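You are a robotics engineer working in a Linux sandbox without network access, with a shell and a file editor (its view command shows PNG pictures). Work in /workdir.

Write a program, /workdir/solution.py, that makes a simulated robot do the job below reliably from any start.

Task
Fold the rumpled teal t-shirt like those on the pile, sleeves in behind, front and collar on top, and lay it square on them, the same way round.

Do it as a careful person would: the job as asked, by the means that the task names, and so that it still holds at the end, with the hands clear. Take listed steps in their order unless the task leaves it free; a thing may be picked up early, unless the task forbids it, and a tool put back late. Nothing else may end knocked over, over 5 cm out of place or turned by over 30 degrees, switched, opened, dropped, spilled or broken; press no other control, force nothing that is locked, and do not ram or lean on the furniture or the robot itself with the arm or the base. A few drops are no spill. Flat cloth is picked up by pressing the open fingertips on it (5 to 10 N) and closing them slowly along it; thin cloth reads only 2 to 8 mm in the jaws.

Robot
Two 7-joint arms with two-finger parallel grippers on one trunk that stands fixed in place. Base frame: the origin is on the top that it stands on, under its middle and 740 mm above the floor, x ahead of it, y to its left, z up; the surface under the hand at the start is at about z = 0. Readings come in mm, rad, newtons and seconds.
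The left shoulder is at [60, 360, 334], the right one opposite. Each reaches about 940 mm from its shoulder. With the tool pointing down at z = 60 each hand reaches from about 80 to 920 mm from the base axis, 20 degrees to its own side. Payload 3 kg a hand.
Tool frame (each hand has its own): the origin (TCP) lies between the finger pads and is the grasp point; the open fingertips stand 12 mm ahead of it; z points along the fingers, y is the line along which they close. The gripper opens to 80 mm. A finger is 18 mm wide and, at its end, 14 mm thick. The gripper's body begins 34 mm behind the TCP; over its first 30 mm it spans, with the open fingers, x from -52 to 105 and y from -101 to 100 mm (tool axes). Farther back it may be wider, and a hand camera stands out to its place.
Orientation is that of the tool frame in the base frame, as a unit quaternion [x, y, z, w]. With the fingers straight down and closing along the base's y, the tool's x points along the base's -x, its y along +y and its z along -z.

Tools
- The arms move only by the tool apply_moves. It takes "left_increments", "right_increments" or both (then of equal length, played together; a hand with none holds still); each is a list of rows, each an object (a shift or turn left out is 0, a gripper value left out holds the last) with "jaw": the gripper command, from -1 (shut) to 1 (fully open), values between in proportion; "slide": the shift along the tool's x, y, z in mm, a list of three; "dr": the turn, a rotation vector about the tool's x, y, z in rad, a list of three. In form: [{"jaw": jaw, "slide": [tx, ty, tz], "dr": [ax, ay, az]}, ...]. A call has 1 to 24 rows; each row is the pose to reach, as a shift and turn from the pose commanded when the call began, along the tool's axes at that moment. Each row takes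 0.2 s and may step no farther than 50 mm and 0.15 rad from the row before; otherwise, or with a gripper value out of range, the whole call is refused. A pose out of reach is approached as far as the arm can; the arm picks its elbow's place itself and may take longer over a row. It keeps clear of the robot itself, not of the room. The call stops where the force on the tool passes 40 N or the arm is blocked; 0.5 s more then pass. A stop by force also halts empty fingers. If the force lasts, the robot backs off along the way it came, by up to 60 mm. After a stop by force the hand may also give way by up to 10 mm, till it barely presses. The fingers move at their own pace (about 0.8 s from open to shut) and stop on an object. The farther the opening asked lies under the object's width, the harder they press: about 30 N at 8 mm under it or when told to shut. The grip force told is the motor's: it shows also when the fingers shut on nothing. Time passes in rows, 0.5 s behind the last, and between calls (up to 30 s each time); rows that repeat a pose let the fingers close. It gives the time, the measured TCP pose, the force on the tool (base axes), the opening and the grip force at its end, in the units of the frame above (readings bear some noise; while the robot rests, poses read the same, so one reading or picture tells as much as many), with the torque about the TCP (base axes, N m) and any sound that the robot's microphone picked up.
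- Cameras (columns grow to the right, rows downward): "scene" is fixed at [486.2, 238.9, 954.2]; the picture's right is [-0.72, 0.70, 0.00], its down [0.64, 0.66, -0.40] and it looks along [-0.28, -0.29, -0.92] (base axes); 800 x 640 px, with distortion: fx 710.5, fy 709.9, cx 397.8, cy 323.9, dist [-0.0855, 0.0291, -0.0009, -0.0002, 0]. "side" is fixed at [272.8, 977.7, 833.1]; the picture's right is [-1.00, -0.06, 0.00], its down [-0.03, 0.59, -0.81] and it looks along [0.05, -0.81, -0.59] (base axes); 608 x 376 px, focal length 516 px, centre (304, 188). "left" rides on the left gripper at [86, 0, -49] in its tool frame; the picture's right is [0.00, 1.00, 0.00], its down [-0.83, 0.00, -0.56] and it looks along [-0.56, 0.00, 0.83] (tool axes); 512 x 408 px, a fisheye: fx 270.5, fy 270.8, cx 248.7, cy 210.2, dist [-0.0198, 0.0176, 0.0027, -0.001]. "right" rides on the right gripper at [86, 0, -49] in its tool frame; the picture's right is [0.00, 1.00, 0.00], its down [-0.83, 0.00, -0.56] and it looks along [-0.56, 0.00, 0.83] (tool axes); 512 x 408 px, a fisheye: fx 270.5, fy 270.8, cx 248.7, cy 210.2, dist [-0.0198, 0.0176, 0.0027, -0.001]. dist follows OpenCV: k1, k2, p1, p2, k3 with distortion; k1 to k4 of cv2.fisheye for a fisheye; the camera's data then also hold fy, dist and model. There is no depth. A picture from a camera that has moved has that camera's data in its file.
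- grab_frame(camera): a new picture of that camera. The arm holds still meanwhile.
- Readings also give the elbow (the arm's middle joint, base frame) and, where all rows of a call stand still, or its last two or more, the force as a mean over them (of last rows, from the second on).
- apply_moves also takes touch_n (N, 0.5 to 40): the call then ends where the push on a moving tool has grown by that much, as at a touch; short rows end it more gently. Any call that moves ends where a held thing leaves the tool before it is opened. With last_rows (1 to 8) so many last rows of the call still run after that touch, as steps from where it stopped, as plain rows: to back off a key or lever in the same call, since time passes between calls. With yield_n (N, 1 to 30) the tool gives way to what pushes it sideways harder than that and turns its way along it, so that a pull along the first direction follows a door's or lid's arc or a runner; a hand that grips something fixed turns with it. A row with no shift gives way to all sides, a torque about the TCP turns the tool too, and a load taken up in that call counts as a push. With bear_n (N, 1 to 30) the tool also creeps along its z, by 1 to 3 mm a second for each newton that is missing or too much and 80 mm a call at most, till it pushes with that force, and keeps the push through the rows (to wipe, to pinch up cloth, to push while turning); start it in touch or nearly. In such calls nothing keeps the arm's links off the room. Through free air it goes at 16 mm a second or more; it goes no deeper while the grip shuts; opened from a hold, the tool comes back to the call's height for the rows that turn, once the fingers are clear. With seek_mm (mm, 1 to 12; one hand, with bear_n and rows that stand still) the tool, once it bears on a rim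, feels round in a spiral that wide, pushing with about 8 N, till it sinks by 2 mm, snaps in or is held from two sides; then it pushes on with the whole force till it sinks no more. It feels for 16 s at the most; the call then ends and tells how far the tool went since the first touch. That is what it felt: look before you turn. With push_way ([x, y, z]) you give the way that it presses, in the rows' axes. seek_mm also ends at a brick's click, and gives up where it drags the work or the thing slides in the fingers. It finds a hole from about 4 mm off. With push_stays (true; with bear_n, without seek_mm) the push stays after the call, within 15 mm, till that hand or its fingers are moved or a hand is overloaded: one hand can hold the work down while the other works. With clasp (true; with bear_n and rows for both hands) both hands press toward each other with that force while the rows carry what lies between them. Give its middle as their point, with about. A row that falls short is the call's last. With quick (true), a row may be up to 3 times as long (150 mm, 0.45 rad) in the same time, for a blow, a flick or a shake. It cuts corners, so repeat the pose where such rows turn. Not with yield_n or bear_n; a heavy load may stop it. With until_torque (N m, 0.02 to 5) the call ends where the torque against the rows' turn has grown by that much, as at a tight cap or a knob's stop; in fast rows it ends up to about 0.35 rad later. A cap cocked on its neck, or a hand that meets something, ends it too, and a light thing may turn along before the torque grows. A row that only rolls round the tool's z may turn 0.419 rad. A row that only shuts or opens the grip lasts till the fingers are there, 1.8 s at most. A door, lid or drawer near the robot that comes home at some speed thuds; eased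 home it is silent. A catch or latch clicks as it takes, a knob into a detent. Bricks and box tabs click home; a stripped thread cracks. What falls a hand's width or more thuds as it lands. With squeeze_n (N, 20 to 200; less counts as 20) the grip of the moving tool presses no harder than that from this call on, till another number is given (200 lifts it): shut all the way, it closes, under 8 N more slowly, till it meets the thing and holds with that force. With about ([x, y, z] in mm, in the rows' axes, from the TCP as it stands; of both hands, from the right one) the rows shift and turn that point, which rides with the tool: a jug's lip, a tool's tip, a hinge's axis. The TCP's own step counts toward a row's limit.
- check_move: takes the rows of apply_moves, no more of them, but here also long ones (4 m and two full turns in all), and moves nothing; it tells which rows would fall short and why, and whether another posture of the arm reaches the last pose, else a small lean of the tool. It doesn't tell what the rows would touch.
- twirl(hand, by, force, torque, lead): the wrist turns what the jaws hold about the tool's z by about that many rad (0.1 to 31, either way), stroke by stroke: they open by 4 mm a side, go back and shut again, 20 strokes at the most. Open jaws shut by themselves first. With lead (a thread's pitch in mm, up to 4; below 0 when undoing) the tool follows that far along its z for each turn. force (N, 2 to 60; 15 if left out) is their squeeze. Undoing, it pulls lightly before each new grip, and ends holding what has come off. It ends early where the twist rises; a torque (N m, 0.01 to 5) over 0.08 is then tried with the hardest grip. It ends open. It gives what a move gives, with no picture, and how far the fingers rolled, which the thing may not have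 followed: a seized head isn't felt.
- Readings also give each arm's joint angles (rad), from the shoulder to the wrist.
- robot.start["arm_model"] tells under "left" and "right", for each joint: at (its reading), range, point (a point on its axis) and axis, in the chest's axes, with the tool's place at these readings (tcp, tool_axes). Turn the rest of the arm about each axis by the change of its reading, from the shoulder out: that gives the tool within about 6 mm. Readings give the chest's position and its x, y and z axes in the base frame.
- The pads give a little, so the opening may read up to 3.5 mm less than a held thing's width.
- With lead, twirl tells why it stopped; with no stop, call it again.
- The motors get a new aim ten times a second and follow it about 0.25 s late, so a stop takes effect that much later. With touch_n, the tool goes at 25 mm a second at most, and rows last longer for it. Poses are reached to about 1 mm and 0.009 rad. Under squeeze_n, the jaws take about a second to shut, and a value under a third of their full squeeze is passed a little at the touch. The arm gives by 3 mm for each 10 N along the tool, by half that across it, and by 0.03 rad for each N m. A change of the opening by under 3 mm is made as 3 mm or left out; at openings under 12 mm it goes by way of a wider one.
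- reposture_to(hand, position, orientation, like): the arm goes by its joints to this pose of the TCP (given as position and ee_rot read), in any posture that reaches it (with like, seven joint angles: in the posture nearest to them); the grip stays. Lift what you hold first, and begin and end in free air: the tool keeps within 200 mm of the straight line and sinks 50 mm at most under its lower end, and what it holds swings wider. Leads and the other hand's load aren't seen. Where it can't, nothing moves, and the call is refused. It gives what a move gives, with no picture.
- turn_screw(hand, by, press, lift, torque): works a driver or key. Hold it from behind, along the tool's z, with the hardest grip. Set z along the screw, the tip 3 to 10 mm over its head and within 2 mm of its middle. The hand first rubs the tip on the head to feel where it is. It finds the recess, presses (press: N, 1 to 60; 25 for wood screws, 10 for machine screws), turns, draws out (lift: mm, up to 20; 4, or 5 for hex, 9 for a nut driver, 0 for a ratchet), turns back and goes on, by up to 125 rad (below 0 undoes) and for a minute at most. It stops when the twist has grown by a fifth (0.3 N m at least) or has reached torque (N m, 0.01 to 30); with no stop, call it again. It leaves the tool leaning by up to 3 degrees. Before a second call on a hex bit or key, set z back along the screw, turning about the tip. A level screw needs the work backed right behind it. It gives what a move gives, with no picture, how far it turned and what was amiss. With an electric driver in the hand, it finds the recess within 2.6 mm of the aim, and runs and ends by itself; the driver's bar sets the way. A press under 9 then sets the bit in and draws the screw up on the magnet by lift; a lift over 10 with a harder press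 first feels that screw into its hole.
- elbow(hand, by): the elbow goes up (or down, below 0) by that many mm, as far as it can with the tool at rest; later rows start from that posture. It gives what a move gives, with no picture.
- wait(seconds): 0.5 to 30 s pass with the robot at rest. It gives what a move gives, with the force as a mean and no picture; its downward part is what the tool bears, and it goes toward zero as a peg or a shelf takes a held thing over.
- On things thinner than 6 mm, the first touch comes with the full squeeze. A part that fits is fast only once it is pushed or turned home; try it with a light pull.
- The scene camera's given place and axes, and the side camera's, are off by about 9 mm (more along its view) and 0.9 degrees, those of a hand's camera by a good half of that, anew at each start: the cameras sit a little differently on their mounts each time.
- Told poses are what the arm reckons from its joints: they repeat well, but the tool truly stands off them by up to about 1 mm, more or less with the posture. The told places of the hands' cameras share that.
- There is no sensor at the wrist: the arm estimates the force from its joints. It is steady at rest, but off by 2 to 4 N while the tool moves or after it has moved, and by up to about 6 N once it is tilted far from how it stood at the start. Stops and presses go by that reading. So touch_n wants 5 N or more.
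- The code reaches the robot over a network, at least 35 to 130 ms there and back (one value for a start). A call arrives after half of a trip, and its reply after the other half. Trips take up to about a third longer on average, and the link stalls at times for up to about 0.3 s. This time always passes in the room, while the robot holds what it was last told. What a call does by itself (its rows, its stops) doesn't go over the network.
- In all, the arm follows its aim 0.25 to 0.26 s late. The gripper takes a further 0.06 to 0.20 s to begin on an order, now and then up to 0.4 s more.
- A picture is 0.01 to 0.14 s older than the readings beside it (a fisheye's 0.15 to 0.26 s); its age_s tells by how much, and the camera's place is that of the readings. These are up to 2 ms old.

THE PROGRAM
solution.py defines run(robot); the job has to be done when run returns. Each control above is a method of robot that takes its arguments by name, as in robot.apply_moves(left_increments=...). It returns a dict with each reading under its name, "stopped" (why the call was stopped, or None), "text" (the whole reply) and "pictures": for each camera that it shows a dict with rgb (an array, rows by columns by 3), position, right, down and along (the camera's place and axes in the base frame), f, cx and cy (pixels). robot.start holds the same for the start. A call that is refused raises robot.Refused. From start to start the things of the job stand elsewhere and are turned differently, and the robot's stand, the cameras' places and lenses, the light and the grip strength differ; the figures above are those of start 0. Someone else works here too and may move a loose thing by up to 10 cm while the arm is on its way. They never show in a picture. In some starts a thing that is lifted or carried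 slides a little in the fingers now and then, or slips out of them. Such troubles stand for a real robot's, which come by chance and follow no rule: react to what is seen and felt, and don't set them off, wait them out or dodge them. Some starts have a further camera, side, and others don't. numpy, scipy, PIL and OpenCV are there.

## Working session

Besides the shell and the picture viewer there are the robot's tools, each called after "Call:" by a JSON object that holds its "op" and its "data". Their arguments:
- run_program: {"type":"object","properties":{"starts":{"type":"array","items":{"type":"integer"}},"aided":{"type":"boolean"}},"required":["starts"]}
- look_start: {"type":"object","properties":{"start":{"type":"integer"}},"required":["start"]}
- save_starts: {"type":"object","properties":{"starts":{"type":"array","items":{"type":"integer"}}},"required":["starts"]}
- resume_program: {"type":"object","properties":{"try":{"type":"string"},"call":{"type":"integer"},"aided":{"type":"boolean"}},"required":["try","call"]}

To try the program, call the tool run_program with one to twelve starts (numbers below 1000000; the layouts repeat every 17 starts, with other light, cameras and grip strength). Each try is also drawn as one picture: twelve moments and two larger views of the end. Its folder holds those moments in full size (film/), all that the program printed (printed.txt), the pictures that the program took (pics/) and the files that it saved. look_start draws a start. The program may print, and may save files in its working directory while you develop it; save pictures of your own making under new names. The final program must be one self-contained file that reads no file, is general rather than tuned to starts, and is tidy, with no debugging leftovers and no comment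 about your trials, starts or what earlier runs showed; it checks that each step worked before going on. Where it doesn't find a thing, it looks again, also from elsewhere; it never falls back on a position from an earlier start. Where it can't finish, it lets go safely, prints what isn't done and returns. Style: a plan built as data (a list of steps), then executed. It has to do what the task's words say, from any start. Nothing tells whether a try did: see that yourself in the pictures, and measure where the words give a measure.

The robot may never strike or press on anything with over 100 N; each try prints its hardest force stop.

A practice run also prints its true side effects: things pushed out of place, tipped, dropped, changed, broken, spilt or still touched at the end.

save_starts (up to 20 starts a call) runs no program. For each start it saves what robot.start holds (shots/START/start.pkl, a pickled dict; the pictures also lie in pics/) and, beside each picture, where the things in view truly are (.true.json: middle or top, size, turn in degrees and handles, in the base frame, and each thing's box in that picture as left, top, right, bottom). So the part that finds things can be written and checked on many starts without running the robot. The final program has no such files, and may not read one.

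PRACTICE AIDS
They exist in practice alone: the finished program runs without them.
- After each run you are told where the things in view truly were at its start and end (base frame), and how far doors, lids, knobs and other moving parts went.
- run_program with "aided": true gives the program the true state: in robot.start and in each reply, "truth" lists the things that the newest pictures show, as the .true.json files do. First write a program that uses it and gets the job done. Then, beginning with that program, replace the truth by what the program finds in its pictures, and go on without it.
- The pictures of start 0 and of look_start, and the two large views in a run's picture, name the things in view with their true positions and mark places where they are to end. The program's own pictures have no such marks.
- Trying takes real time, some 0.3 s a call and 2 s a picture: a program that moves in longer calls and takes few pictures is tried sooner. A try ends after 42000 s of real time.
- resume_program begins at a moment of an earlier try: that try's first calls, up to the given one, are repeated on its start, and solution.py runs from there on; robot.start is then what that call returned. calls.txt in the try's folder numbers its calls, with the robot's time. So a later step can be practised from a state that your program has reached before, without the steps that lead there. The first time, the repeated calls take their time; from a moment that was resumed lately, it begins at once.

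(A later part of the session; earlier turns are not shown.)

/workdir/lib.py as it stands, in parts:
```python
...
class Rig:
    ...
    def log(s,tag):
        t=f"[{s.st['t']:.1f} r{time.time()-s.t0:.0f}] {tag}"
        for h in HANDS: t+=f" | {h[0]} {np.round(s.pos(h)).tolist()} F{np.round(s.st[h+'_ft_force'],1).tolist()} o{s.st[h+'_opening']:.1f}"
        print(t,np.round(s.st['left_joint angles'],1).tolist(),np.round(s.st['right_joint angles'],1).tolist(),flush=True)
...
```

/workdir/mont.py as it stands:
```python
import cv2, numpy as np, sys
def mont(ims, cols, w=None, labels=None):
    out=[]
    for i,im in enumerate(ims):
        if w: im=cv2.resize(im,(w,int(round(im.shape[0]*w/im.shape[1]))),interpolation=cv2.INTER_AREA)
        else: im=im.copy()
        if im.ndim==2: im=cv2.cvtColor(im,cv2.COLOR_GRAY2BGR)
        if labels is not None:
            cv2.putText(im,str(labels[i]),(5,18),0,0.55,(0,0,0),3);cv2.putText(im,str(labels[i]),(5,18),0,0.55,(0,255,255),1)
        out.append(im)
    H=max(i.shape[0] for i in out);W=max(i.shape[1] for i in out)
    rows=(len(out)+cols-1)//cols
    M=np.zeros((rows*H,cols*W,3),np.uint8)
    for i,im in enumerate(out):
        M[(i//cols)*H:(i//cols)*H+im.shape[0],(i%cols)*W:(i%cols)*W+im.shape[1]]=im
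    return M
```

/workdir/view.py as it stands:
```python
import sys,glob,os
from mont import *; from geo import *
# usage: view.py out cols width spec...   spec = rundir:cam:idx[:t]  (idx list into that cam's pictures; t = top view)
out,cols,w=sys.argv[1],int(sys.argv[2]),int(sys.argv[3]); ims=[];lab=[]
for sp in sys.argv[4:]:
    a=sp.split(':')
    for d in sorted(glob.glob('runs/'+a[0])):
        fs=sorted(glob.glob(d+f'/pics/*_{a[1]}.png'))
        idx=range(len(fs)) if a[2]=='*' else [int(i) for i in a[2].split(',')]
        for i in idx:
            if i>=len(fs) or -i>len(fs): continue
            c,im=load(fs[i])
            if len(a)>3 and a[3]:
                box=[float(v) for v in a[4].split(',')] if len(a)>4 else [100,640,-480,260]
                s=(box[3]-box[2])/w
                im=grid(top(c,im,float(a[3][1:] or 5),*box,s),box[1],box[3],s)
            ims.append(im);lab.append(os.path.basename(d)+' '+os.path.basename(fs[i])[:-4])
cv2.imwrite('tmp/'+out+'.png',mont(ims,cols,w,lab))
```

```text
truly, at the end (base frame, mm): teal t-shirt middle [228.0, 269.0, 58.0], its own corners (two of the hem, then the upper outer ends) [[303.0, 325.0, 2.0], [170.0, 271.0, 64.0], [169.0, 247.0, 61.0], [349.0, 154.0, 55.0]], the middle of its top edge [243.0, 247.0, 43.0], 25% lying open; folded teal t-shirt middle [272.0, 221.0, 31.0], turned 116.0 degrees; candle tin middle [430.0, 530.0, 10.0], turned 100.0 degrees; wax bar middle [310.0, 520.0, 9.0], turned 82.0 degrees; folded blue t-shirt middle [265.0, 215.0, 10.0], turned 113.0 degrees; green mailer left inner wall middle [405.0, 656.0, 2.0], turned to -0.0 degrees (shut 90.0, open 0.0); green mailer left wall top middle [405.0, 690.0, 2.0], turned to -0.0 degrees (shut 90.0, open 0.0); green mailer left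 outer wall middle [405.0, 725.0, 2.0], turned to -0.0 degrees (shut 90.0, open 0.0); green mailer left back ear middle [329.0, 740.0, 2.0], turned to 0.0 degrees (shut 90.0, open 0.0); green mailer left front ear middle [481.0, 740.0, 2.0], turned to -0.0 degrees (shut 90.0, open 0.0)
truly, parts that move: green mailer left inner wall turns from 90 (shut) to 0 (open) degrees: -0 at the start, -0 to -0 on the way, -0 at the end; green mailer left wall top turns from 90 (shut) to 0 (open) degrees: -0 at the start, -0 to -0 on the way, -0 at the end; green mailer left outer wall turns from 90 (shut) to 0 (open) degrees: -0 at the start, -0 to -0 on the way, -0 at the end; green mailer left back ear turns from 90 (shut) to 0 (open) degrees: 0 at the start, 0 to 0 on the way, 0 at the end; green mailer left lid wing turns from 90 (shut) to 0 (open) degrees: 0 at the start, 0 to 0 on the way, 0 at the end; green mailer left front ear turns from 90 (shut) to 0 (open) degrees: -0 at the start, -0 to -0 on the way, -0 at the end
0.8, -0.5] o1.6 | r [512.0, -364.0, 161.0] F[-0.6, 0.4, 1.0] o4.0 [-0.3, 0.7, 1.1, 1.9, -0.8, 1.1, -0.5] [-0.3, 0.0, 0.3, 2.5, -0.2, 0.6, -1.3]
   own [[462.0, -380.0, 111.0], [460.0, -373.0, 2.0], [425.0, -29.0, 1.0], [475.0, -58.0, 12.0]] neck [526.0, 17.0, 62.0] open 0.29 top 159.0
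[44.5 r1278] lowered | l [382.0, 6.0, 19.0] F[0.5, 1.4, -0.7] o1.6 | r [354.0, -350.0, 22.0] F[1.4, 1.0, 3.5] o4.4 [-0.0, 0.7, 0.8, 2.3, -1.5, 0.7, 0.3] [-0.0, 0.3, -0.1, 2.8, -1.3, 0.1, -0.4]
   own [[368.0, -357.0, 1.0], [453.0, -371.0, 2.0], [425.0, -30.0, 1.0], [471.0, -58.0, 7.0]] neck [474.0, 16.0, 11.0] open 0.44 top 47.0
[48.0 r1378] tuck2 | l [459.0, 73.0, 298.0] F[1.8, 1.7, -2.2] o79.6 | r [461.0, -377.0, 300.0] F[0.2, -0.2, -0.4] o80.0 [-1.0, 0.4, 1.8, 2.2, -0.6, 1.2, -0.5] [-0.1, -0.4, 0.1, 2.6, -0.2, 1.0, -1.5]
   own [[384.0, -362.0, 2.0], [453.0, -372.0, 2.0], [425.0, -30.0, 1.0], [471.0, -58.0, 7.0]] neck [476.0, 16.0, 9.0] open 0.43 top 43.0
[54.1 r1428] down | l [516.0, -204.0, 17.0] F[-0.6, 0.2, 0.1] o30.0 | r [376.0, -191.0, 16.0] F[-1.1, 0.5, 0.4] o30.0 [0.3, 1.4, 1.0, 1.2, -1.0, 1.2, -2.0] [-1.1, -0.9, 2.1, 2.7, 1.8, 0.7, -0.5]
[56.4 r1517] shut1 | l [516.0, -200.0, 18.0] F[-0.7, -0.7, 0.7] o2.0 | r [377.0, -187.0, 16.0] F[-0.6, 0.1, -0.1] o0.0 [0.3, 1.4, 1.0, 1.2, -1.0, 1.2, -2.0] [-1.1, -0.9, 2.1, 2.7, 1.8, 0.6, -0.5]
[62.4 r1670] carry | l [286.0, 309.0, 303.0] F[-0.1, 0.8, -0.1] o2.0 | r [350.0, 176.0, 306.0] F[-0.3, 2.0, -1.0] o0.0 [-2.2, 1.2, 2.2, 2.8, -0.3, 1.5, -0.5] [0.1, 0.7, 1.1, 1.5, -0.1, 1.5, -0.8]
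   own [[369.0, 320.0, 4.0], [276.0, 277.0, 113.0], [270.0, 256.0, 98.0], [376.0, 120.0, 1.0]] neck [336.0, 234.0, 44.0] open 0.21 top 294.0
{'name': 'folded teal t-shirt', 'centre': [272.0, 221.0, 31.0], 'size': [189.0, 229.0, 21.0], 'yaw': 116.0, 'tilt': 0, 'foot_top_z': [21.0, 42.0]}
[68.0 r1859] placed | l [328.0, 332.0, 64.0] F[0.0, 2.4, -0.4] o2.0 | r [392.0, 200.0, 64.0] F[-0.6, 0.5, -1.4] o0.0 [-1.6, 0.3, 1.4, 3.0, -0.1, 0.4, -1.2] [0.3, 1.0, 0.8, 1.6, -0.4, 1.0, -0.8]
   own [[303.0, 325.0, 2.0], [175.0, 273.0, 67.0], [174.0, 250.0, 66.0], [350.0, 154.0, 53.0]] neck [243.0, 247.0, 43.0] open 0.24 top 114.0
[72.5 r2000] end | l [380.0, 421.0, 300.0] F[0.5, 0.4, -0.6] o80.0 | r [379.0, -38.0, 300.0] F[-0.2, 0.1, -1.4] o80.0 [-2.4, 1.0, 2.3, 2.7, -0.7, 1.3, -1.2] [-0.2, -0.4, 1.0, 2.4, 0.4, 1.0, -1.1]
   own [[303.0, 325.0, 2.0], [170.0, 271.0, 64.0], [169.0, 247.0, 61.0], [349.0, 154.0, 55.0]] neck [243.0, 247.0, 43.0] open 0.25 top 115.0
```

```bash
cd /workdir; ls runs
```

```text
002_start3
003_start11
003_start14
003_start3
003_start7
004_start0
004_start1
004_start11
004_start13
004_start14
004_start2
004_start3
004_start4
004_start5
004_start6
004_start7
004_start9
```

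```bash
cd /workdir
python3 view.py a 4 400 004_start5:scene:1,2,3,-1:t 004_start13:scene:1,2,3,-1:t 004_start3:scene:1,2,3,-1:t 004_start7:scene:1,2,3,-1:t 004_start14:scene:1,2,3,-1:t 004_start0:scene:1:t 004_start1:scene:1:t 004_start9:scene:1:t 004_start11:scene:1:t
```

```text
(no output)
```

View /workdir/tmp/a.png

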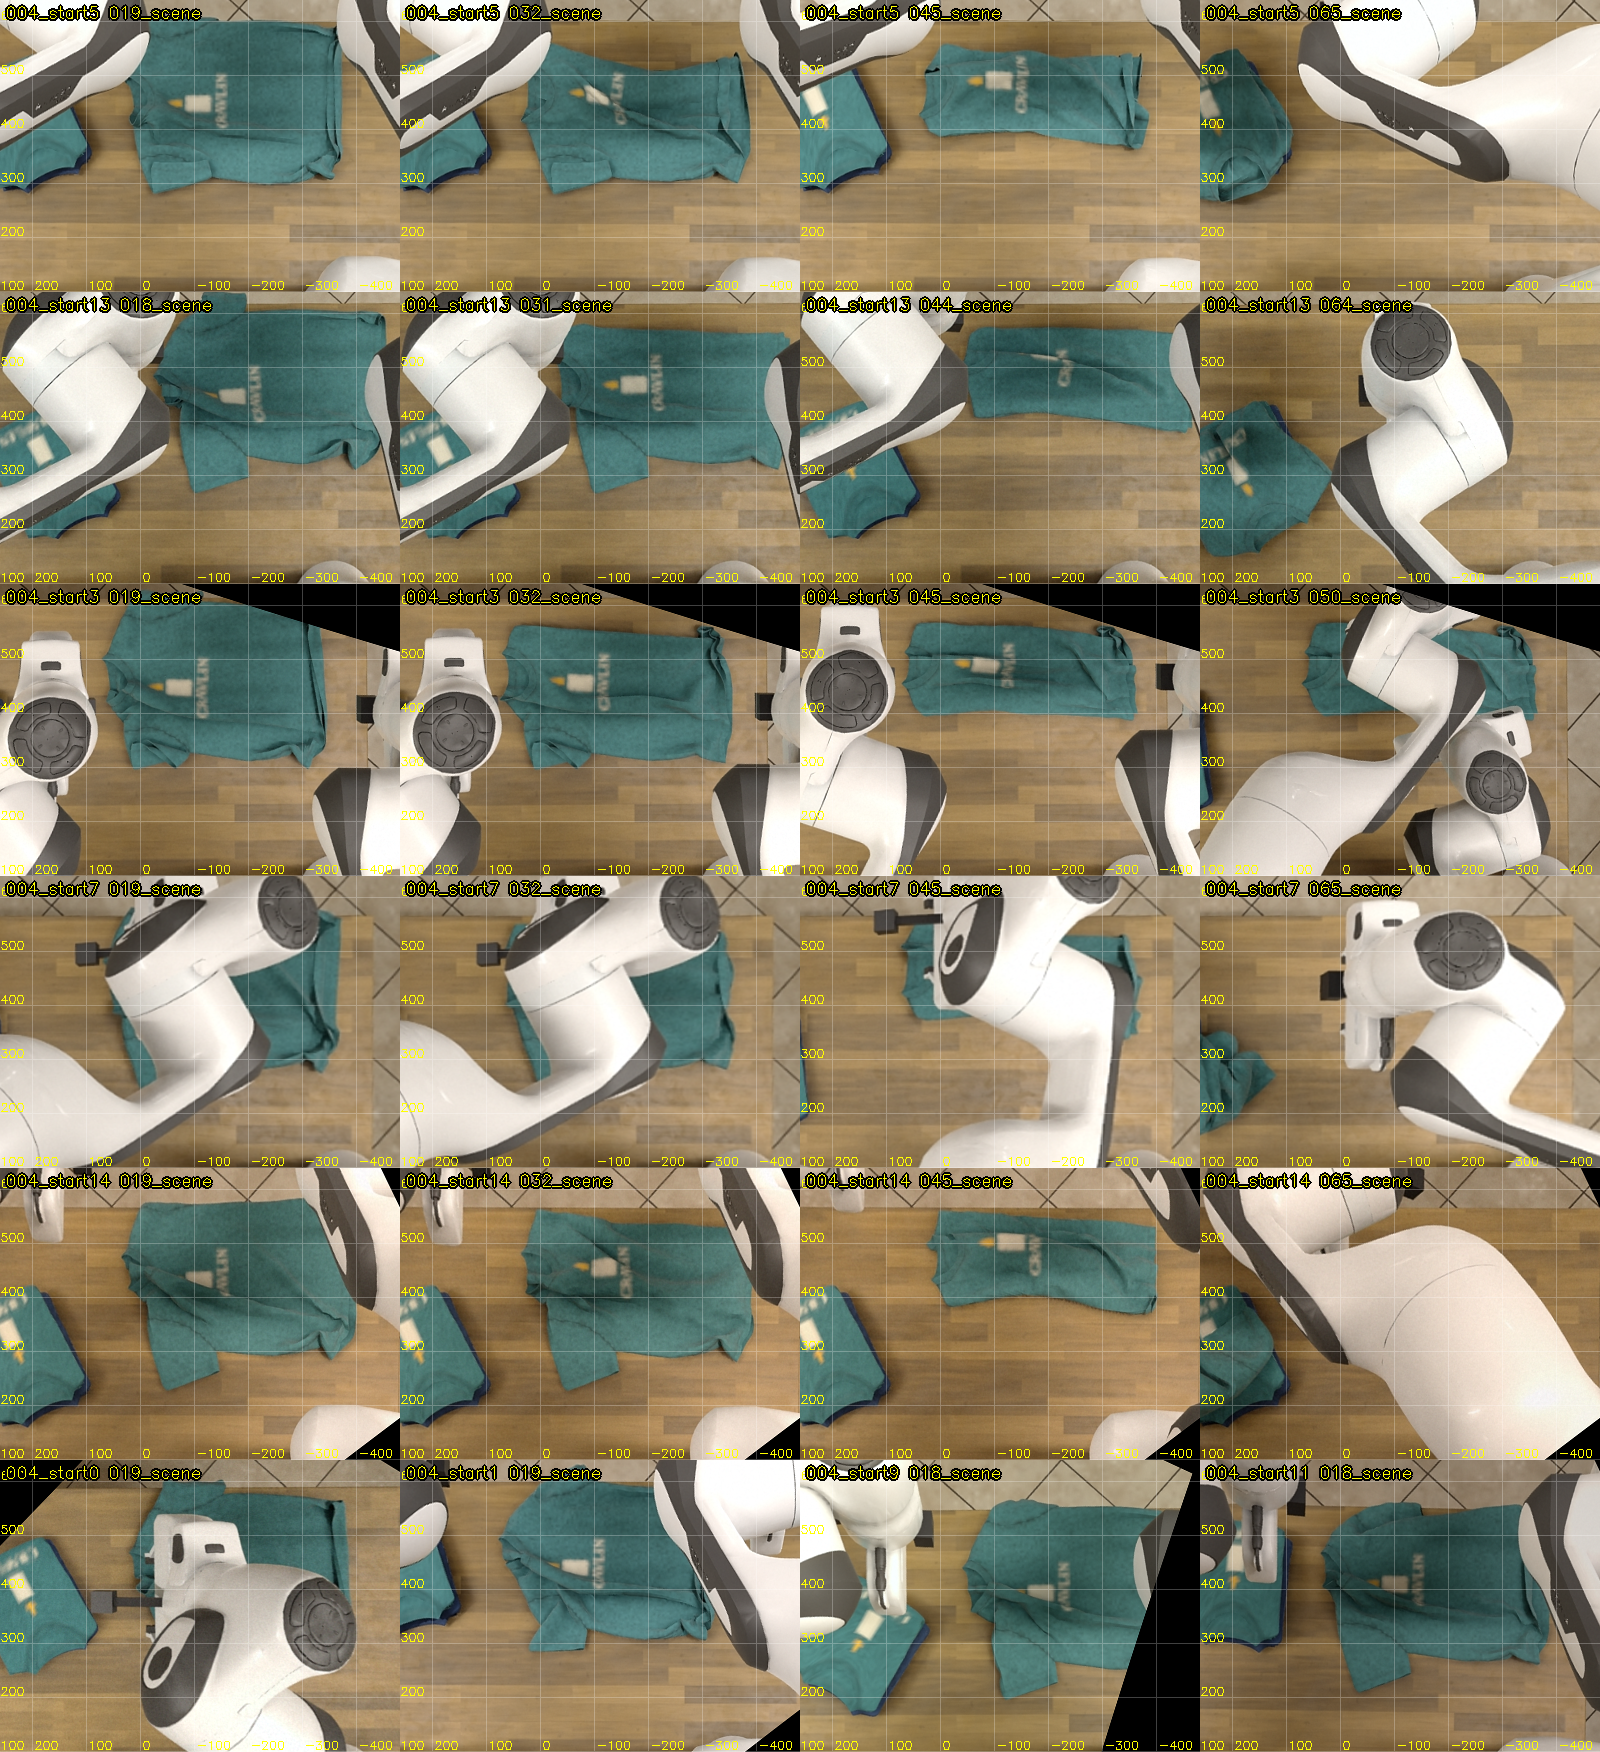

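```bash
cd /workdir && ls && cat lib.py && cat exp/e3.py && cat mk.sh
```

```text
exp
fake.py
geo.py
kin.py
lib.py
mk.sh
mont.py
pics
runs
shots
solution.py
start0
t1.py
t2.py
t3.py
tmp
view.py
import numpy as np, cv2, time
from scipy.spatial.transform import Rotation as Rot, Slerp
HANDS=('left','right')
def down(yaw=0,tilt=0,roll=0):
    """yaw deg about base z; tilt deg: fingers point toward the hand's forward (+) ; roll: fingers point toward hand's left"""
    return Rot.from_euler('z',yaw,degrees=True)*Rot.from_euler('y',-tilt,degrees=True)*Rot.from_euler('x',roll,degrees=True)*Rot.from_quat([0,1,0,0])
SHOULDER=dict(left=np.array([60,360,334.]),right=np.array([60,-360,334.]))
def wrist_span(h,p,z):
    d=p-SHOULDER[h]; a=z@d
    return np.hypot(a-207,np.sqrt(np.maximum(d@d-a*a,0))-88)
def reachable(h,p,R):
    z=R.as_matrix()[:,2]; sp=wrist_span(h,p,z)
    if 236<=sp<=698: return R
    d=p-SHOULDER[h]; axis=np.cross(z,d); axis/=np.linalg.norm(axis)
    ang=np.radians(np.arange(0,60,0.5))*(1 if sp>698 else -1)
    Z=Rot.from_rotvec(ang[:,None]*axis).apply(z); S=wrist_span(h,p,Z)
    bad=np.maximum(np.maximum(236-S,S-698),0)
    return Rot.from_rotvec(ang[bad.argmin()]*axis)*R
class Fail(Exception): pass
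class Rig:
    def __init__(s,robot):
        s.r=robot; s.st=dict(robot.start); s.t0=time.time()
        s.jaw={h:(1.0 if s.st[h+'_opening']>70 else (-1.0 if s.st[h+'_opening']<12 else s.st[h+'_opening']/40-1)) for h in HANDS}
    def upd(s,o):
        s.st.update(o); return o
    def pos(s,h): return np.array(s.st[h+'_position'],float)
    def rot(s,h): return Rot.from_quat(s.st[h+'_ee_rot'])
    def log(s,tag):
        t=f"[{s.st['t']:.1f} r{time.time()-s.t0:.0f}] {tag}"
        for h in HANDS: t+=f" | {h[0]} {np.round(s.pos(h)).tolist()} F{np.round(s.st[h+'_ft_force'],1).tolist()} o{s.st[h+'_opening']:.1f}"
        print(t,np.round(s.st['left_joint angles'],1).tolist(),np.round(s.st['right_joint angles'],1).tolist(),flush=True)
    def rows(s,h,poses):
        p0,R0=s.pos(h),s.rot(h)
        return [dict(slide=R0.inv().apply(p-p0).tolist(),dr=(R0.inv()*R).as_rotvec().tolist(),jaw=float(j)) for p,R,j in poses]
    def play(s,tracks,**kw):
        n=len(next(iter(tracks.values())))
        if n>24 and not kw:
            s.play({h:t[:24] for h,t in tracks.items()})
            off=max(max(np.linalg.norm(t[24][0]-s.pos(h))/49,(s.rot(h).inv()*t[24][1]).magnitude()/0.148) for h,t in tracks.items())
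            return s.play({h:t[23 if off>1 else 24:] for h,t in tracks.items()})
        for a in range(0,n,24):
            args={h+'_increments':s.rows(h,t[a:a+24]) for h,t in tracks.items()}
            o=s.upd(s.r.apply_moves(**args,**kw))
            for h,t in tracks.items(): s.jaw[h]=t[min(a+24,n)-1][2]
            odd=[l for l in o['text'].split('\n') if not l.startswith(('t:','left_','right_','chest','left joints','right joints'))]
            if odd: print('  NOTE',' / '.join(odd)[:400])
            miss=max(np.linalg.norm(s.pos(h)-t[min(a+24,n)-1][0]) for h,t in tracks.items())
            if miss>12: print('  MISS',round(miss),s.st['left_joint angles'],s.st['right_joint angles'])
            if o['stopped'] or miss>25: raise Fail()
        return o
    def go(s,step=40,hold=0,**goals):
        """goals: hand -> list of waypoints (pos, rot or None, jaw or None)"""
        kw={k:goals.pop(k) for k in list(goals) if k not in HANDS}
        cur={h:(s.pos(h),s.rot(h),s.jaw[h]) for h in goals}; tr={h:[] for h in goals}; turn=0.4 if kw.get('quick') else 0.14
        last={h:cur[h][:2] for h in goals}
        for i in range(len(next(iter(goals.values())))):
            nx={}; fine={}
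            for h in goals:
                w=list(goals[h][i])+[None,None]; c=cur[h]
                nx[h]=d=(c[0] if w[0] is None else np.array(w[0],float),c[1] if w[1] is None else w[1],c[2] if w[2] is None else w[2])
            def at(h,t):
                c,d=cur[h],nx[h]; p=c[0]+(d[0]-c[0])*t
                return p,reachable(h,p,c[1]*Rot.from_rotvec((c[1].inv()*d[1]).as_rotvec()*t))
            ts=np.linspace(0,1,13); cost=np.zeros(12)
            for h in goals:
                ps=[last[h]]+[at(h,t) for t in ts[1:]]
                cost=np.maximum(cost,[max(np.linalg.norm(b[0]-a[0])/step,(a[1].inv()*b[1]).magnitude()/turn) for a,b in zip(ps,ps[1:])])
            cum=np.r_[0,np.cumsum(cost+1e-6)]; n=max(1,int(np.ceil(cum[-1]-0.01)))
            for t in np.interp(np.arange(1,n+1)/n*cum[-1],cum,ts):
                for h in goals:
                    p,R=at(h,t); rv=(last[h][1].inv()*R).as_rotvec(); m=np.linalg.norm(rv)
                    if m>turn*1.04: R=last[h][1]*Rot.from_rotvec(rv/m*turn*1.04)
                    tr[h].append((p,R,nx[h][2])); last[h]=(p,R)
            cur=nx
        for h in tr: tr[h]+=[tr[h][-1]]*hold
        return s.play(tr,**kw)
    def pic(s,c='scene'):
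        o=s.r.grab_frame(camera=c)
        if 'truth' in o: s.st['truth']=o['truth']
        return o['pictures'][c]
    def thing(s,name='teal t-shirt'):
        T=s.st['truth']; T=T['things'] if isinstance(T,dict) else T
        return next((t for t in T if t['name']==name),None)
    def pinch(s,hands,n=6,bear=7):
        tr={h:[(s.pos(h),s.rot(h),s.jaw[h])]*3 for h in hands}
        for h in hands:
            tr[h]+=[(s.pos(h),s.rot(h),j) for j in np.linspace(s.jaw[h],-1,n+1)[1:]]
        return s.play(tr,bear_n=bear)
def P(xy,z): return np.array([xy[0],xy[1],z],float)
def unit(v): v=np.array(v,float)[:2]; return v/np.linalg.norm(v)
def perp(v): return np.array([-v[1],v[0]])
def J(mm): return mm/40-1
def pair_phi(pl,pr):
    d=np.array(pl[:2])-np.array(pr[:2]); return np.degrees(np.arctan2(d[1],d[0]))-90
def pair_rots(phi,tilt=0):
    """closing across the line between the hands, cameras outward; tilt>0: fingers point to the pair's forward"""
    T=Rot.from_euler('z',phi,degrees=True)*Rot.from_euler('y',-tilt,degrees=True)
    return T*down(-90),T*down(90)
def pair(c,z,phi,w,tilt=0,jaw=None):
    d=np.array([-np.sin(np.radians(phi)),np.cos(np.radians(phi))])*w/2; Rl,Rr=pair_rots(phi,tilt)
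    return (P(np.array(c[:2])+d,z),Rl,jaw),(P(np.array(c[:2])-d,z),Rr,jaw)
def gopair(g,wps,**kw):
    return g.go(left=[w[0] for w in wps],right=[w[1] for w in wps],**kw)
def grab(g,goals,op=40,z=12.0,zup=90,n=3):
    """goals: hand -> (xy, rot)"""
    g.go(step=48,**{h:[(P(p,zup),R,J(op))] for h,(p,R) in goals.items()})
    g.play({h:[(P(p,zz),R,J(op)) for zz in ((zup+z)/2,z+12,z+3,z)] for h,(p,R) in goals.items()}); g.log('down')
    F={h:np.array(g.st[h+'_ft_force']) for h in goals}
    g.play({h:[(g.pos(h),g.rot(h),j) for j in np.linspace(J(op),-1,n+1)[1:]] for h in goals}); g.log('shut')
def park(g):
    g.go(step=48,left=[(g.pos('left')+[0,0,90],),([430,330,330],down(-90))],right=[(g.pos('right')+[0,0,90],),([470,-480,330],down(90))])
def shots(g,tag,cams=('scene','side')):
    for c in cams:
        try: g.pic(c)
        except Exception as e: print('no pic',c,e)
    t=g.thing() if 'truth' in g.st else None
    g.log(tag)
    if t: print('   own',t['own_corners'],'neck',t['neck'],'open',t['lies_open'],'top',t['top_z'],flush=True)
def pair2(c,z,phi,w,tilt=0,lean=0,jaw=None):
    """tilt, lean: number or (left,right); lean>0: tops apart"""
    d=np.array([-np.sin(np.radians(phi)),np.cos(np.radians(phi))])*w/2
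    tl,ln=np.broadcast_to(tilt,2),np.broadcast_to(lean,2); out=[]
        R=Rot.from_euler('z',phi,degrees=True)*Rot.from_euler('y',-tl[i],degrees=True)*Rot.from_euler('x',-s*ln[i],degrees=True)*down(-90*s)
        out.append((P(np.array(c[:2])+s*d,z),R,jaw))
    return tuple(out)
ID={337:0,334:1,315:2,341:3,336:4,357:5,316:6,296:7,300:9,294:11,309:12,297:14,386:15,370:16}
EDGE=[590,600,560,610,600,600,560,565,590,545,600,555,550,620,570,620,610]
def ident(T):
    x,y=T['centre'][:2]
    C=[(337,-287),(334,-299),(315,-378),(341,-99),(336,-301),(357,-290),(316,-267),(296,-102),(337,-299),(300,-157),(316,-314),(294,-145),(309,-135),(341,-336),(297,-153),(386,-312),(370,-323)]
    return int(np.argmin([np.hypot(x-a,y-b) for a,b in C]))
def grab2(g,mk,op,style,z=13.5,shift=(0,0)):
    """mk(z,jaw,offset) -> (left,right) waypoint"""
    gopair(g,[mk(80,J(op),(0,0)),mk(z+8,J(op),(0,0)),mk(z+2,J(op),(0,0)),mk(z,J(op),(0,0))],step=44); g.log('down')
    now={h:(g.pos(h),g.rot(h)) for h in HANDS}; sh=P(shift,0)
    if style==0: g.play({h:[(p,R,-1)] for h,(p,R) in now.items()})
    if style==2: g.play({h:[(p,R,J(op)),(p,R,-1)] for h,(p,R) in now.items()},bear_n=7)
    if style in (1,3):
        n=4 if style==1 else 7
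        ops=list(np.linspace(op,13,n)[1:])+[0]
        g.play({h:[(p+sh*(op-max(o,5))/2,R,J(o)) for o in ops]+[(p+sh*(op-5)/2,R,-1)] for h,(p,R) in now.items()})
    g.log('shut%d'%style)
def look(g,cx,y0,y1,tag):
    g.go(step=44,left=[(g.pos('left')+[0,0,45],),([cx,y0,300],pair2([0,0],0,0,1,0,-10)[0][1],1)],right=[(g.pos('right')+[0,0,45],),([max(cx,400),y1,300],pair2([0,0],0,0,1,0,-10)[1][1],1)])
    shots(g,tag,('left','right','scene'))
def run(robot):
    g=Rig(robot); T=g.thing(); c=np.array(T['own_corners'])[:,:2]; k=ident(T); E=min(EDGE[k],585)
    try: pile=g.thing('folded teal t-shirt'); pile['yaw']
    except Exception: pile=None
    style,op,wipe={0:(0,40,0),1:(1,40,0),2:(2,40,0),3:(3,40,0),4:(0,30,1),5:(1,30,1),6:(2,30,1),7:(3,30,1),9:(1,40,1),11:(3,40,1),13:(0,40,1),14:(1,30,0)}[k]
    print('start',k,'style',style,'op',op,'wipe',wipe)
    pphi=pile['yaw']-90; pd=np.array([np.cos(np.radians(pphi)),np.sin(np.radians(pphi))]); pc=np.array(pile['centre'][:2])
    edge=pc[1]-114.5*abs(pd[1])-94.5*pd[0]-8
    ang=np.arctan2(*(c[0]-c[1])[::-1])-np.arctan2(264,-41)
    Rm=np.array([[np.cos(ang),-np.sin(ang)],[np.sin(ang),np.cos(ang)]])
    f=lambda p: c[1]+Rm@(np.array(p,float)-[494,-257])
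    pl,pr=f([485,-35]),f([482,-243])
    phi=pair_phi(pl,pr); w=np.linalg.norm(pl-pr); m=(pl+pr)/2
    try:
        gopair(g,[pair2(m,260,phi,w+60,0,0,J(40))],step=46); shots(g,'above',('left','right'))
        grab2(g,lambda z,j,o:pair2(m,z,phi,w,0,5,j),40,style,14.5,-pd*0.3 if style in (1,3) else (0,0))
        w+=12; yn=min(edge-25,90); cx=E-150+137-w/2
        yh=max(yn-400,-430)
        gopair(g,[pair2(m-[40,0],150,phi,w,0,8),pair2([cx,(m[1]+yn)/2-30],440,45,w,0,15),pair2([cx,yn+25],440,90,w,0,15)]); shots(g,'hang',('side',))
        gopair(g,[pair2([cx,(yn+25+yh)/2],225,90,w,(-10,0),15),pair2([cx,yh],28,90,w,(-20 if yh<-370 else 0,0),(12,12))]); shots(g,'laid',('side',))
        R=g.pos('right')[:2]
        g.go(left=[(None,None,J(40))],right=[(None,None,J(40))])
        gopair(g,[pair2([cx,yh+20],130,90,w,(-15,0),15),pair2([cx+20,yh+130],250,45,w+60,0,10)],step=44)
        look(g,E-150,yn+20,yh-30,'flat')
        N=np.array(g.thing()['neck'][:2]); a=unit(N-(R-[137,0])); n=-perp(a)
        print('frame',N,a)
        def tuck(A,B,out,h,d,over,tl,t0=0):
            ph=pair_phi(A,B); ww=np.linalg.norm(A-B); mm=(A+B)/2; sg=np.sign(out[0])
            grab2(g,lambda z,j,o:pair2(mm,z,ph,ww,t0,-5,j),op,style,13.5,-out)
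            gopair(g,[pair2(mm-out*d*0.4,h*0.6,ph,ww+4,0,-5),pair2(mm-out*d,h,ph,ww+4,0,-5)],hold=1); shots(g,'up',('side',))
            end=mm+out*(over-op/2)
            gopair(g,[pair2(end-out*25,32,ph,ww+4,tl,-8),pair2(end,20,ph,ww+4,tl,-8)],step=30); shots(g,'lowered',('side',))
            if wipe: gopair(g,[pair2(end,20,ph,ww+4,tl,-8,J(30)),pair2(end+out*12,20,ph,ww+4,tl,-8),pair2(end+out*30,26,ph,ww+4,tl,-8)])
            else: gopair(g,[pair2(end,20,ph,ww+4,tl,-8,J(40))])
            return end+out*op/2
        A=N-a*30+n*92; B=N-a*385+n*92; over=max(0,min(45,E-15-max(A[0],B[0])))
        e1=tuck(A,B,n,185,195,over,-15)
        look(g,E-150,yn+20,yh-30,'tuck1')
        N=np.array(g.thing()['neck'][:2]); s=(e1-N)@n; print('neck to edge',s)
        A=N-a*30+n*(s-189); B=N-a*385+n*(s-189)
        rr=np.hypot(B[0]-60,B[1]+360)
        e2=tuck(A,B,-n,165,172,0,(15,0 if rr<330 else 10),0)
        look(g,E-110,yn+20,yh-30,'tuck2')
        N=np.array(g.thing()['neck'][:2]); mid=N-a*215+n*(((e1+e2)/2-N)@n); ph=np.degrees(np.arctan2(-a[1],-a[0]))
        gopair(g,[pair2(mid+[0,20],220,ph/2,280,0,5)],step=44)
        grab2(g,lambda z,j,o:pair2(mid,z,ph,140,0,8,j),op,style,16,a*0.3)
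        gopair(g,[pair2(mid,150,ph,146,(0,0),8),pair2([430,mid[1]+90],305,ph/2,146,-10,10),pair2(pc+pd*50,305,pphi,146,-30,10)]); shots(g,'carry',('side','scene','left','right'))
        pile=g.thing('folded teal t-shirt') or pile; print(pile)
        end=pc+pd*(114.5-op/2); far=np.hypot(end[0]-60,end[1]-70+360)>730
        gopair(g,[pair2(pc-pd*100,290,pphi,146,(-60,-50),10),pair2(end-pd*25,80,pphi,146,(-25,0 if far else -25),10),pair2(end,64,pphi,146,(-20,0 if far else -20),10)],step=30); shots(g,'placed',('side','scene'))
        tl=(-20,0 if far else -20)
        if wipe: gopair(g,[pair2(end,64,pphi,146,tl,10,J(30)),pair2(end+pd*12,64,pphi,146,tl,10),pair2(end+pd*30,70,pphi,146,tl,10)])
        else: gopair(g,[pair2(end,64,pphi,146,tl,10,J(40))])
        gopair(g,[pair2(end+pd*20,130,pphi,160,tl,10)])
        g.go(step=44,left=[([max(pc[0],380),pc[1]+200,300],pair2([0,0],0,0,1,0,0)[0][1],1)],right=[([max(pc[0],380),pc[1]-260,300],pair2([0,0],0,0,1,0,0)[1][1],1)])
        shots(g,'end',('left','right','scene','side'))
    except Fail:
        shots(g,'FAILED',('left','right','scene','side'))
#!/bin/bash
cat lib.py exp/$1.py > solution.py
```

```bash
cd /workdir && cat geo.py view.py mont.py && ls runs && ls runs/004_start13 runs/004_start13/pics && cat runs/004_start13/calls.txt | head -80
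```

```text
import cv2, numpy as np, pickle, json
def project(cam,P):
    P=np.asarray(P,float); d=P-np.array(cam['position'])
    x=d@np.array(cam['right']); y=d@np.array(cam['down']); z=d@np.array(cam['along'])
    f=cam['f']; fy=cam.get('fy',f); k=cam.get('dist')
    if cam.get('model')=='fisheye':
        r=np.hypot(x,y)+1e-9; th=np.arctan2(r,z)
        td=th*(1+k[0]*th**2+k[1]*th**4+k[2]*th**6+k[3]*th**8)
        a=x/r*td;b=y/r*td; bad=th>1.2
    else:
        bad=z<1; z=np.maximum(z,1); a=x/z;b=y/z
        if k is not None:
            r2=a*a+b*b; bad|=r2>1.0; s=1+k[0]*r2+k[1]*r2**2+k[4]*r2**3
            a,b=a*s+2*k[2]*a*b+k[3]*(r2+2*a*a), b*s+k[2]*(r2+2*b*b)+2*k[3]*a*b
    u=np.where(bad,-1e3,cam['cx']+f*a); v=np.where(bad,-1e3,cam['cy']+fy*b)
    return np.stack([u,v],-1)
def top(cam,rgb,z=0,x0=-120,x1=720,y0=-750,y1=750,s=1.0):
    # up = +x, left = +y
    xs=np.arange(x1,x0,-s); ys=np.arange(y1,y0,-s)
    X,Y=np.meshgrid(xs,ys,indexing='ij')
    uv=project(cam,np.stack([X,Y,np.full_like(X,z,dtype=float)],-1)).astype(np.float32)
    return cv2.remap(rgb,uv[...,0],uv[...,1],cv2.INTER_CUBIC)
def grid(im,x1=720,y1=750,s=1.0,step=100):
    im=im.copy();H,W=im.shape[:2]
    ov=im.copy()
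    for x in range(-1000,1000,step):
        r=int((x1-x)/s)
        if 0<=r<H: cv2.line(ov,(0,r),(W,r),(255,255,255),1); cv2.putText(im,str(x),(0,r-2),0,0.4,(0,255,255),1);cv2.putText(ov,str(x),(0,r-2),0,0.4,(0,255,255),1)
    for y in range(-1000,1000,step):
        c=int((y1-y)/s)
        if 0<=c<W: cv2.line(ov,(c,0),(c,H),(255,255,255),1); cv2.putText(im,str(y),(c+2,H-3),0,0.4,(0,255,255),1);cv2.putText(ov,str(y),(c+2,H-3),0,0.4,(0,255,255),1)
    return cv2.addWeighted(im,0.75,ov,0.25,0)
def load(p):
    p=p.rsplit('.',1)[0] if p.endswith(('.png','.json')) else p
    return json.load(open(p+'.json')), cv2.imread(p+'.png')
import sys,glob,os
from mont import *; from geo import *
# usage: view.py out cols width spec...   spec = rundir:cam:idx[:t]  (idx list into that cam's pictures; t = top view)
out,cols,w=sys.argv[1],int(sys.argv[2]),int(sys.argv[3]); ims=[];lab=[]
for sp in sys.argv[4:]:
    a=sp.split(':')
    for d in sorted(glob.glob('runs/'+a[0])):
        fs=sorted(glob.glob(d+f'/pics/*_{a[1]}.png'))
        idx=range(len(fs)) if a[2]=='*' else [int(i) for i in a[2].split(',')]
        for i in idx:
            if i>=len(fs) or -i>len(fs): continue
            c,im=load(fs[i])
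            if len(a)>3 and a[3]:
                box=[float(v) for v in a[4].split(',')] if len(a)>4 else [100,640,-480,260]
                s=(box[3]-box[2])/w
                im=grid(top(c,im,float(a[3][1:] or 5),*box,s),box[1],box[3],s)
            ims.append(im);lab.append(os.path.basename(d)+' '+os.path.basename(fs[i])[:-4])
cv2.imwrite('tmp/'+out+'.png',mont(ims,cols,w,lab))
import cv2, numpy as np, sys
def mont(ims, cols, w=None, labels=None):
    out=[]
    for i,im in enumerate(ims):
        if w: im=cv2.resize(im,(w,int(round(im.shape[0]*w/im.shape[1]))),interpolation=cv2.INTER_AREA)
        else: im=im.copy()
        if im.ndim==2: im=cv2.cvtColor(im,cv2.COLOR_GRAY2BGR)
        if labels is not None:
            cv2.putText(im,str(labels[i]),(5,18),0,0.55,(0,0,0),3);cv2.putText(im,str(labels[i]),(5,18),0,0.55,(0,255,255),1)
        out.append(im)
    H=max(i.shape[0] for i in out);W=max(i.shape[1] for i in out)
    rows=(len(out)+cols-1)//cols
    M=np.zeros((rows*H,cols*W,3),np.uint8)
    for i,im in enumerate(out):
        M[(i//cols)*H:(i//cols)*H+im.shape[0],(i%cols)*W:(i%cols)*W+im.shape[1]]=im
    return M
002_start3
003_start11
003_start14
003_start3
003_start7
004_start0
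004_start1
004_start11
004_start13
004_start14
004_start2
004_start3
004_start4
004_start5
004_start6
004_start7
004_start9
runs/004_start13:
calls.txt
film
film.png
pics
printed.txt
solution.py

runs/004_start13/pics:
000_left.json
000_left.png
000_right.json
000_right.png
000_scene.json
000_scene.png
000_side.json
000_side.png
002_left.json
002_left.png
003_right.json
003_right.png
009_side.json
009_side.png
011_side.json
011_side.png
016_left.json
016_left.png
017_right.json
017_right.png
018_scene.json
018_scene.png
023_side.json
023_side.png
026_side.json
026_side.png
029_left.json
029_left.png
030_right.json
030_right.png
031_scene.json
031_scene.png
036_side.json
036_side.png
038_side.json
038_side.png
042_left.json
042_left.png
043_right.json
043_right.png
044_scene.json
044_scene.png
052_side.json
052_side.png
053_scene.json
053_scene.png
054_left.json
054_left.png
055_right.json
055_right.png
057_side.json
057_side.png
058_scene.json
058_scene.png
062_left.json
062_left.png
063_right.json
063_right.png
064_scene.json
064_scene.png
065_side.json
065_side.png
1 3.4 s apply_moves
2 3.5 s grab_frame
3 3.5 s grab_frame
4 5.9 s apply_moves
5 8.1 s apply_moves
6 13.7 s apply_moves
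7 13.8 s grab_frame
8 17.5 s apply_moves
9 17.6 s grab_frame
10 18.8 s apply_moves
11 21.2 s apply_moves
12 23.6 s apply_moves
13 23.7 s grab_frame
14 23.7 s grab_frame
15 23.8 s grab_frame
16 26.4 s apply_moves
17 31.9 s apply_moves
18 35.1 s apply_moves
19 35.1 s grab_frame
20 37.5 s apply_moves
21 37.6 s grab_frame
22 38.8 s apply_moves
23 41.1 s apply_moves
24 41.2 s grab_frame
25 41.3 s grab_frame
26 41.3 s grab_frame
27 44.0 s apply_moves
28 49.5 s apply_moves
29 51.7 s apply_moves
30 51.8 s grab_frame
31 54.0 s apply_moves
32 54.0 s grab_frame
33 55.2 s apply_moves
34 57.5 s apply_moves
35 57.6 s grab_frame
36 57.6 s grab_frame
37 57.7 s grab_frame
38 59.7 s apply_moves
39 63.8 s apply_moves
40 69.4 s apply_moves
41 75.9 s apply_moves
42 75.9 s grab_frame
43 76.0 s grab_frame
44 76.1 s grab_frame
45 76.1 s grab_frame
46 80.2 s apply_moves
47 80.3 s grab_frame
48 80.4 s grab_frame
49 81.5 s apply_moves
50 82.5 s apply_moves
51 84.7 s apply_moves
52 84.8 s grab_frame
53 84.9 s grab_frame
54 84.9 s grab_frame
55 85.0 s grab_frame
```

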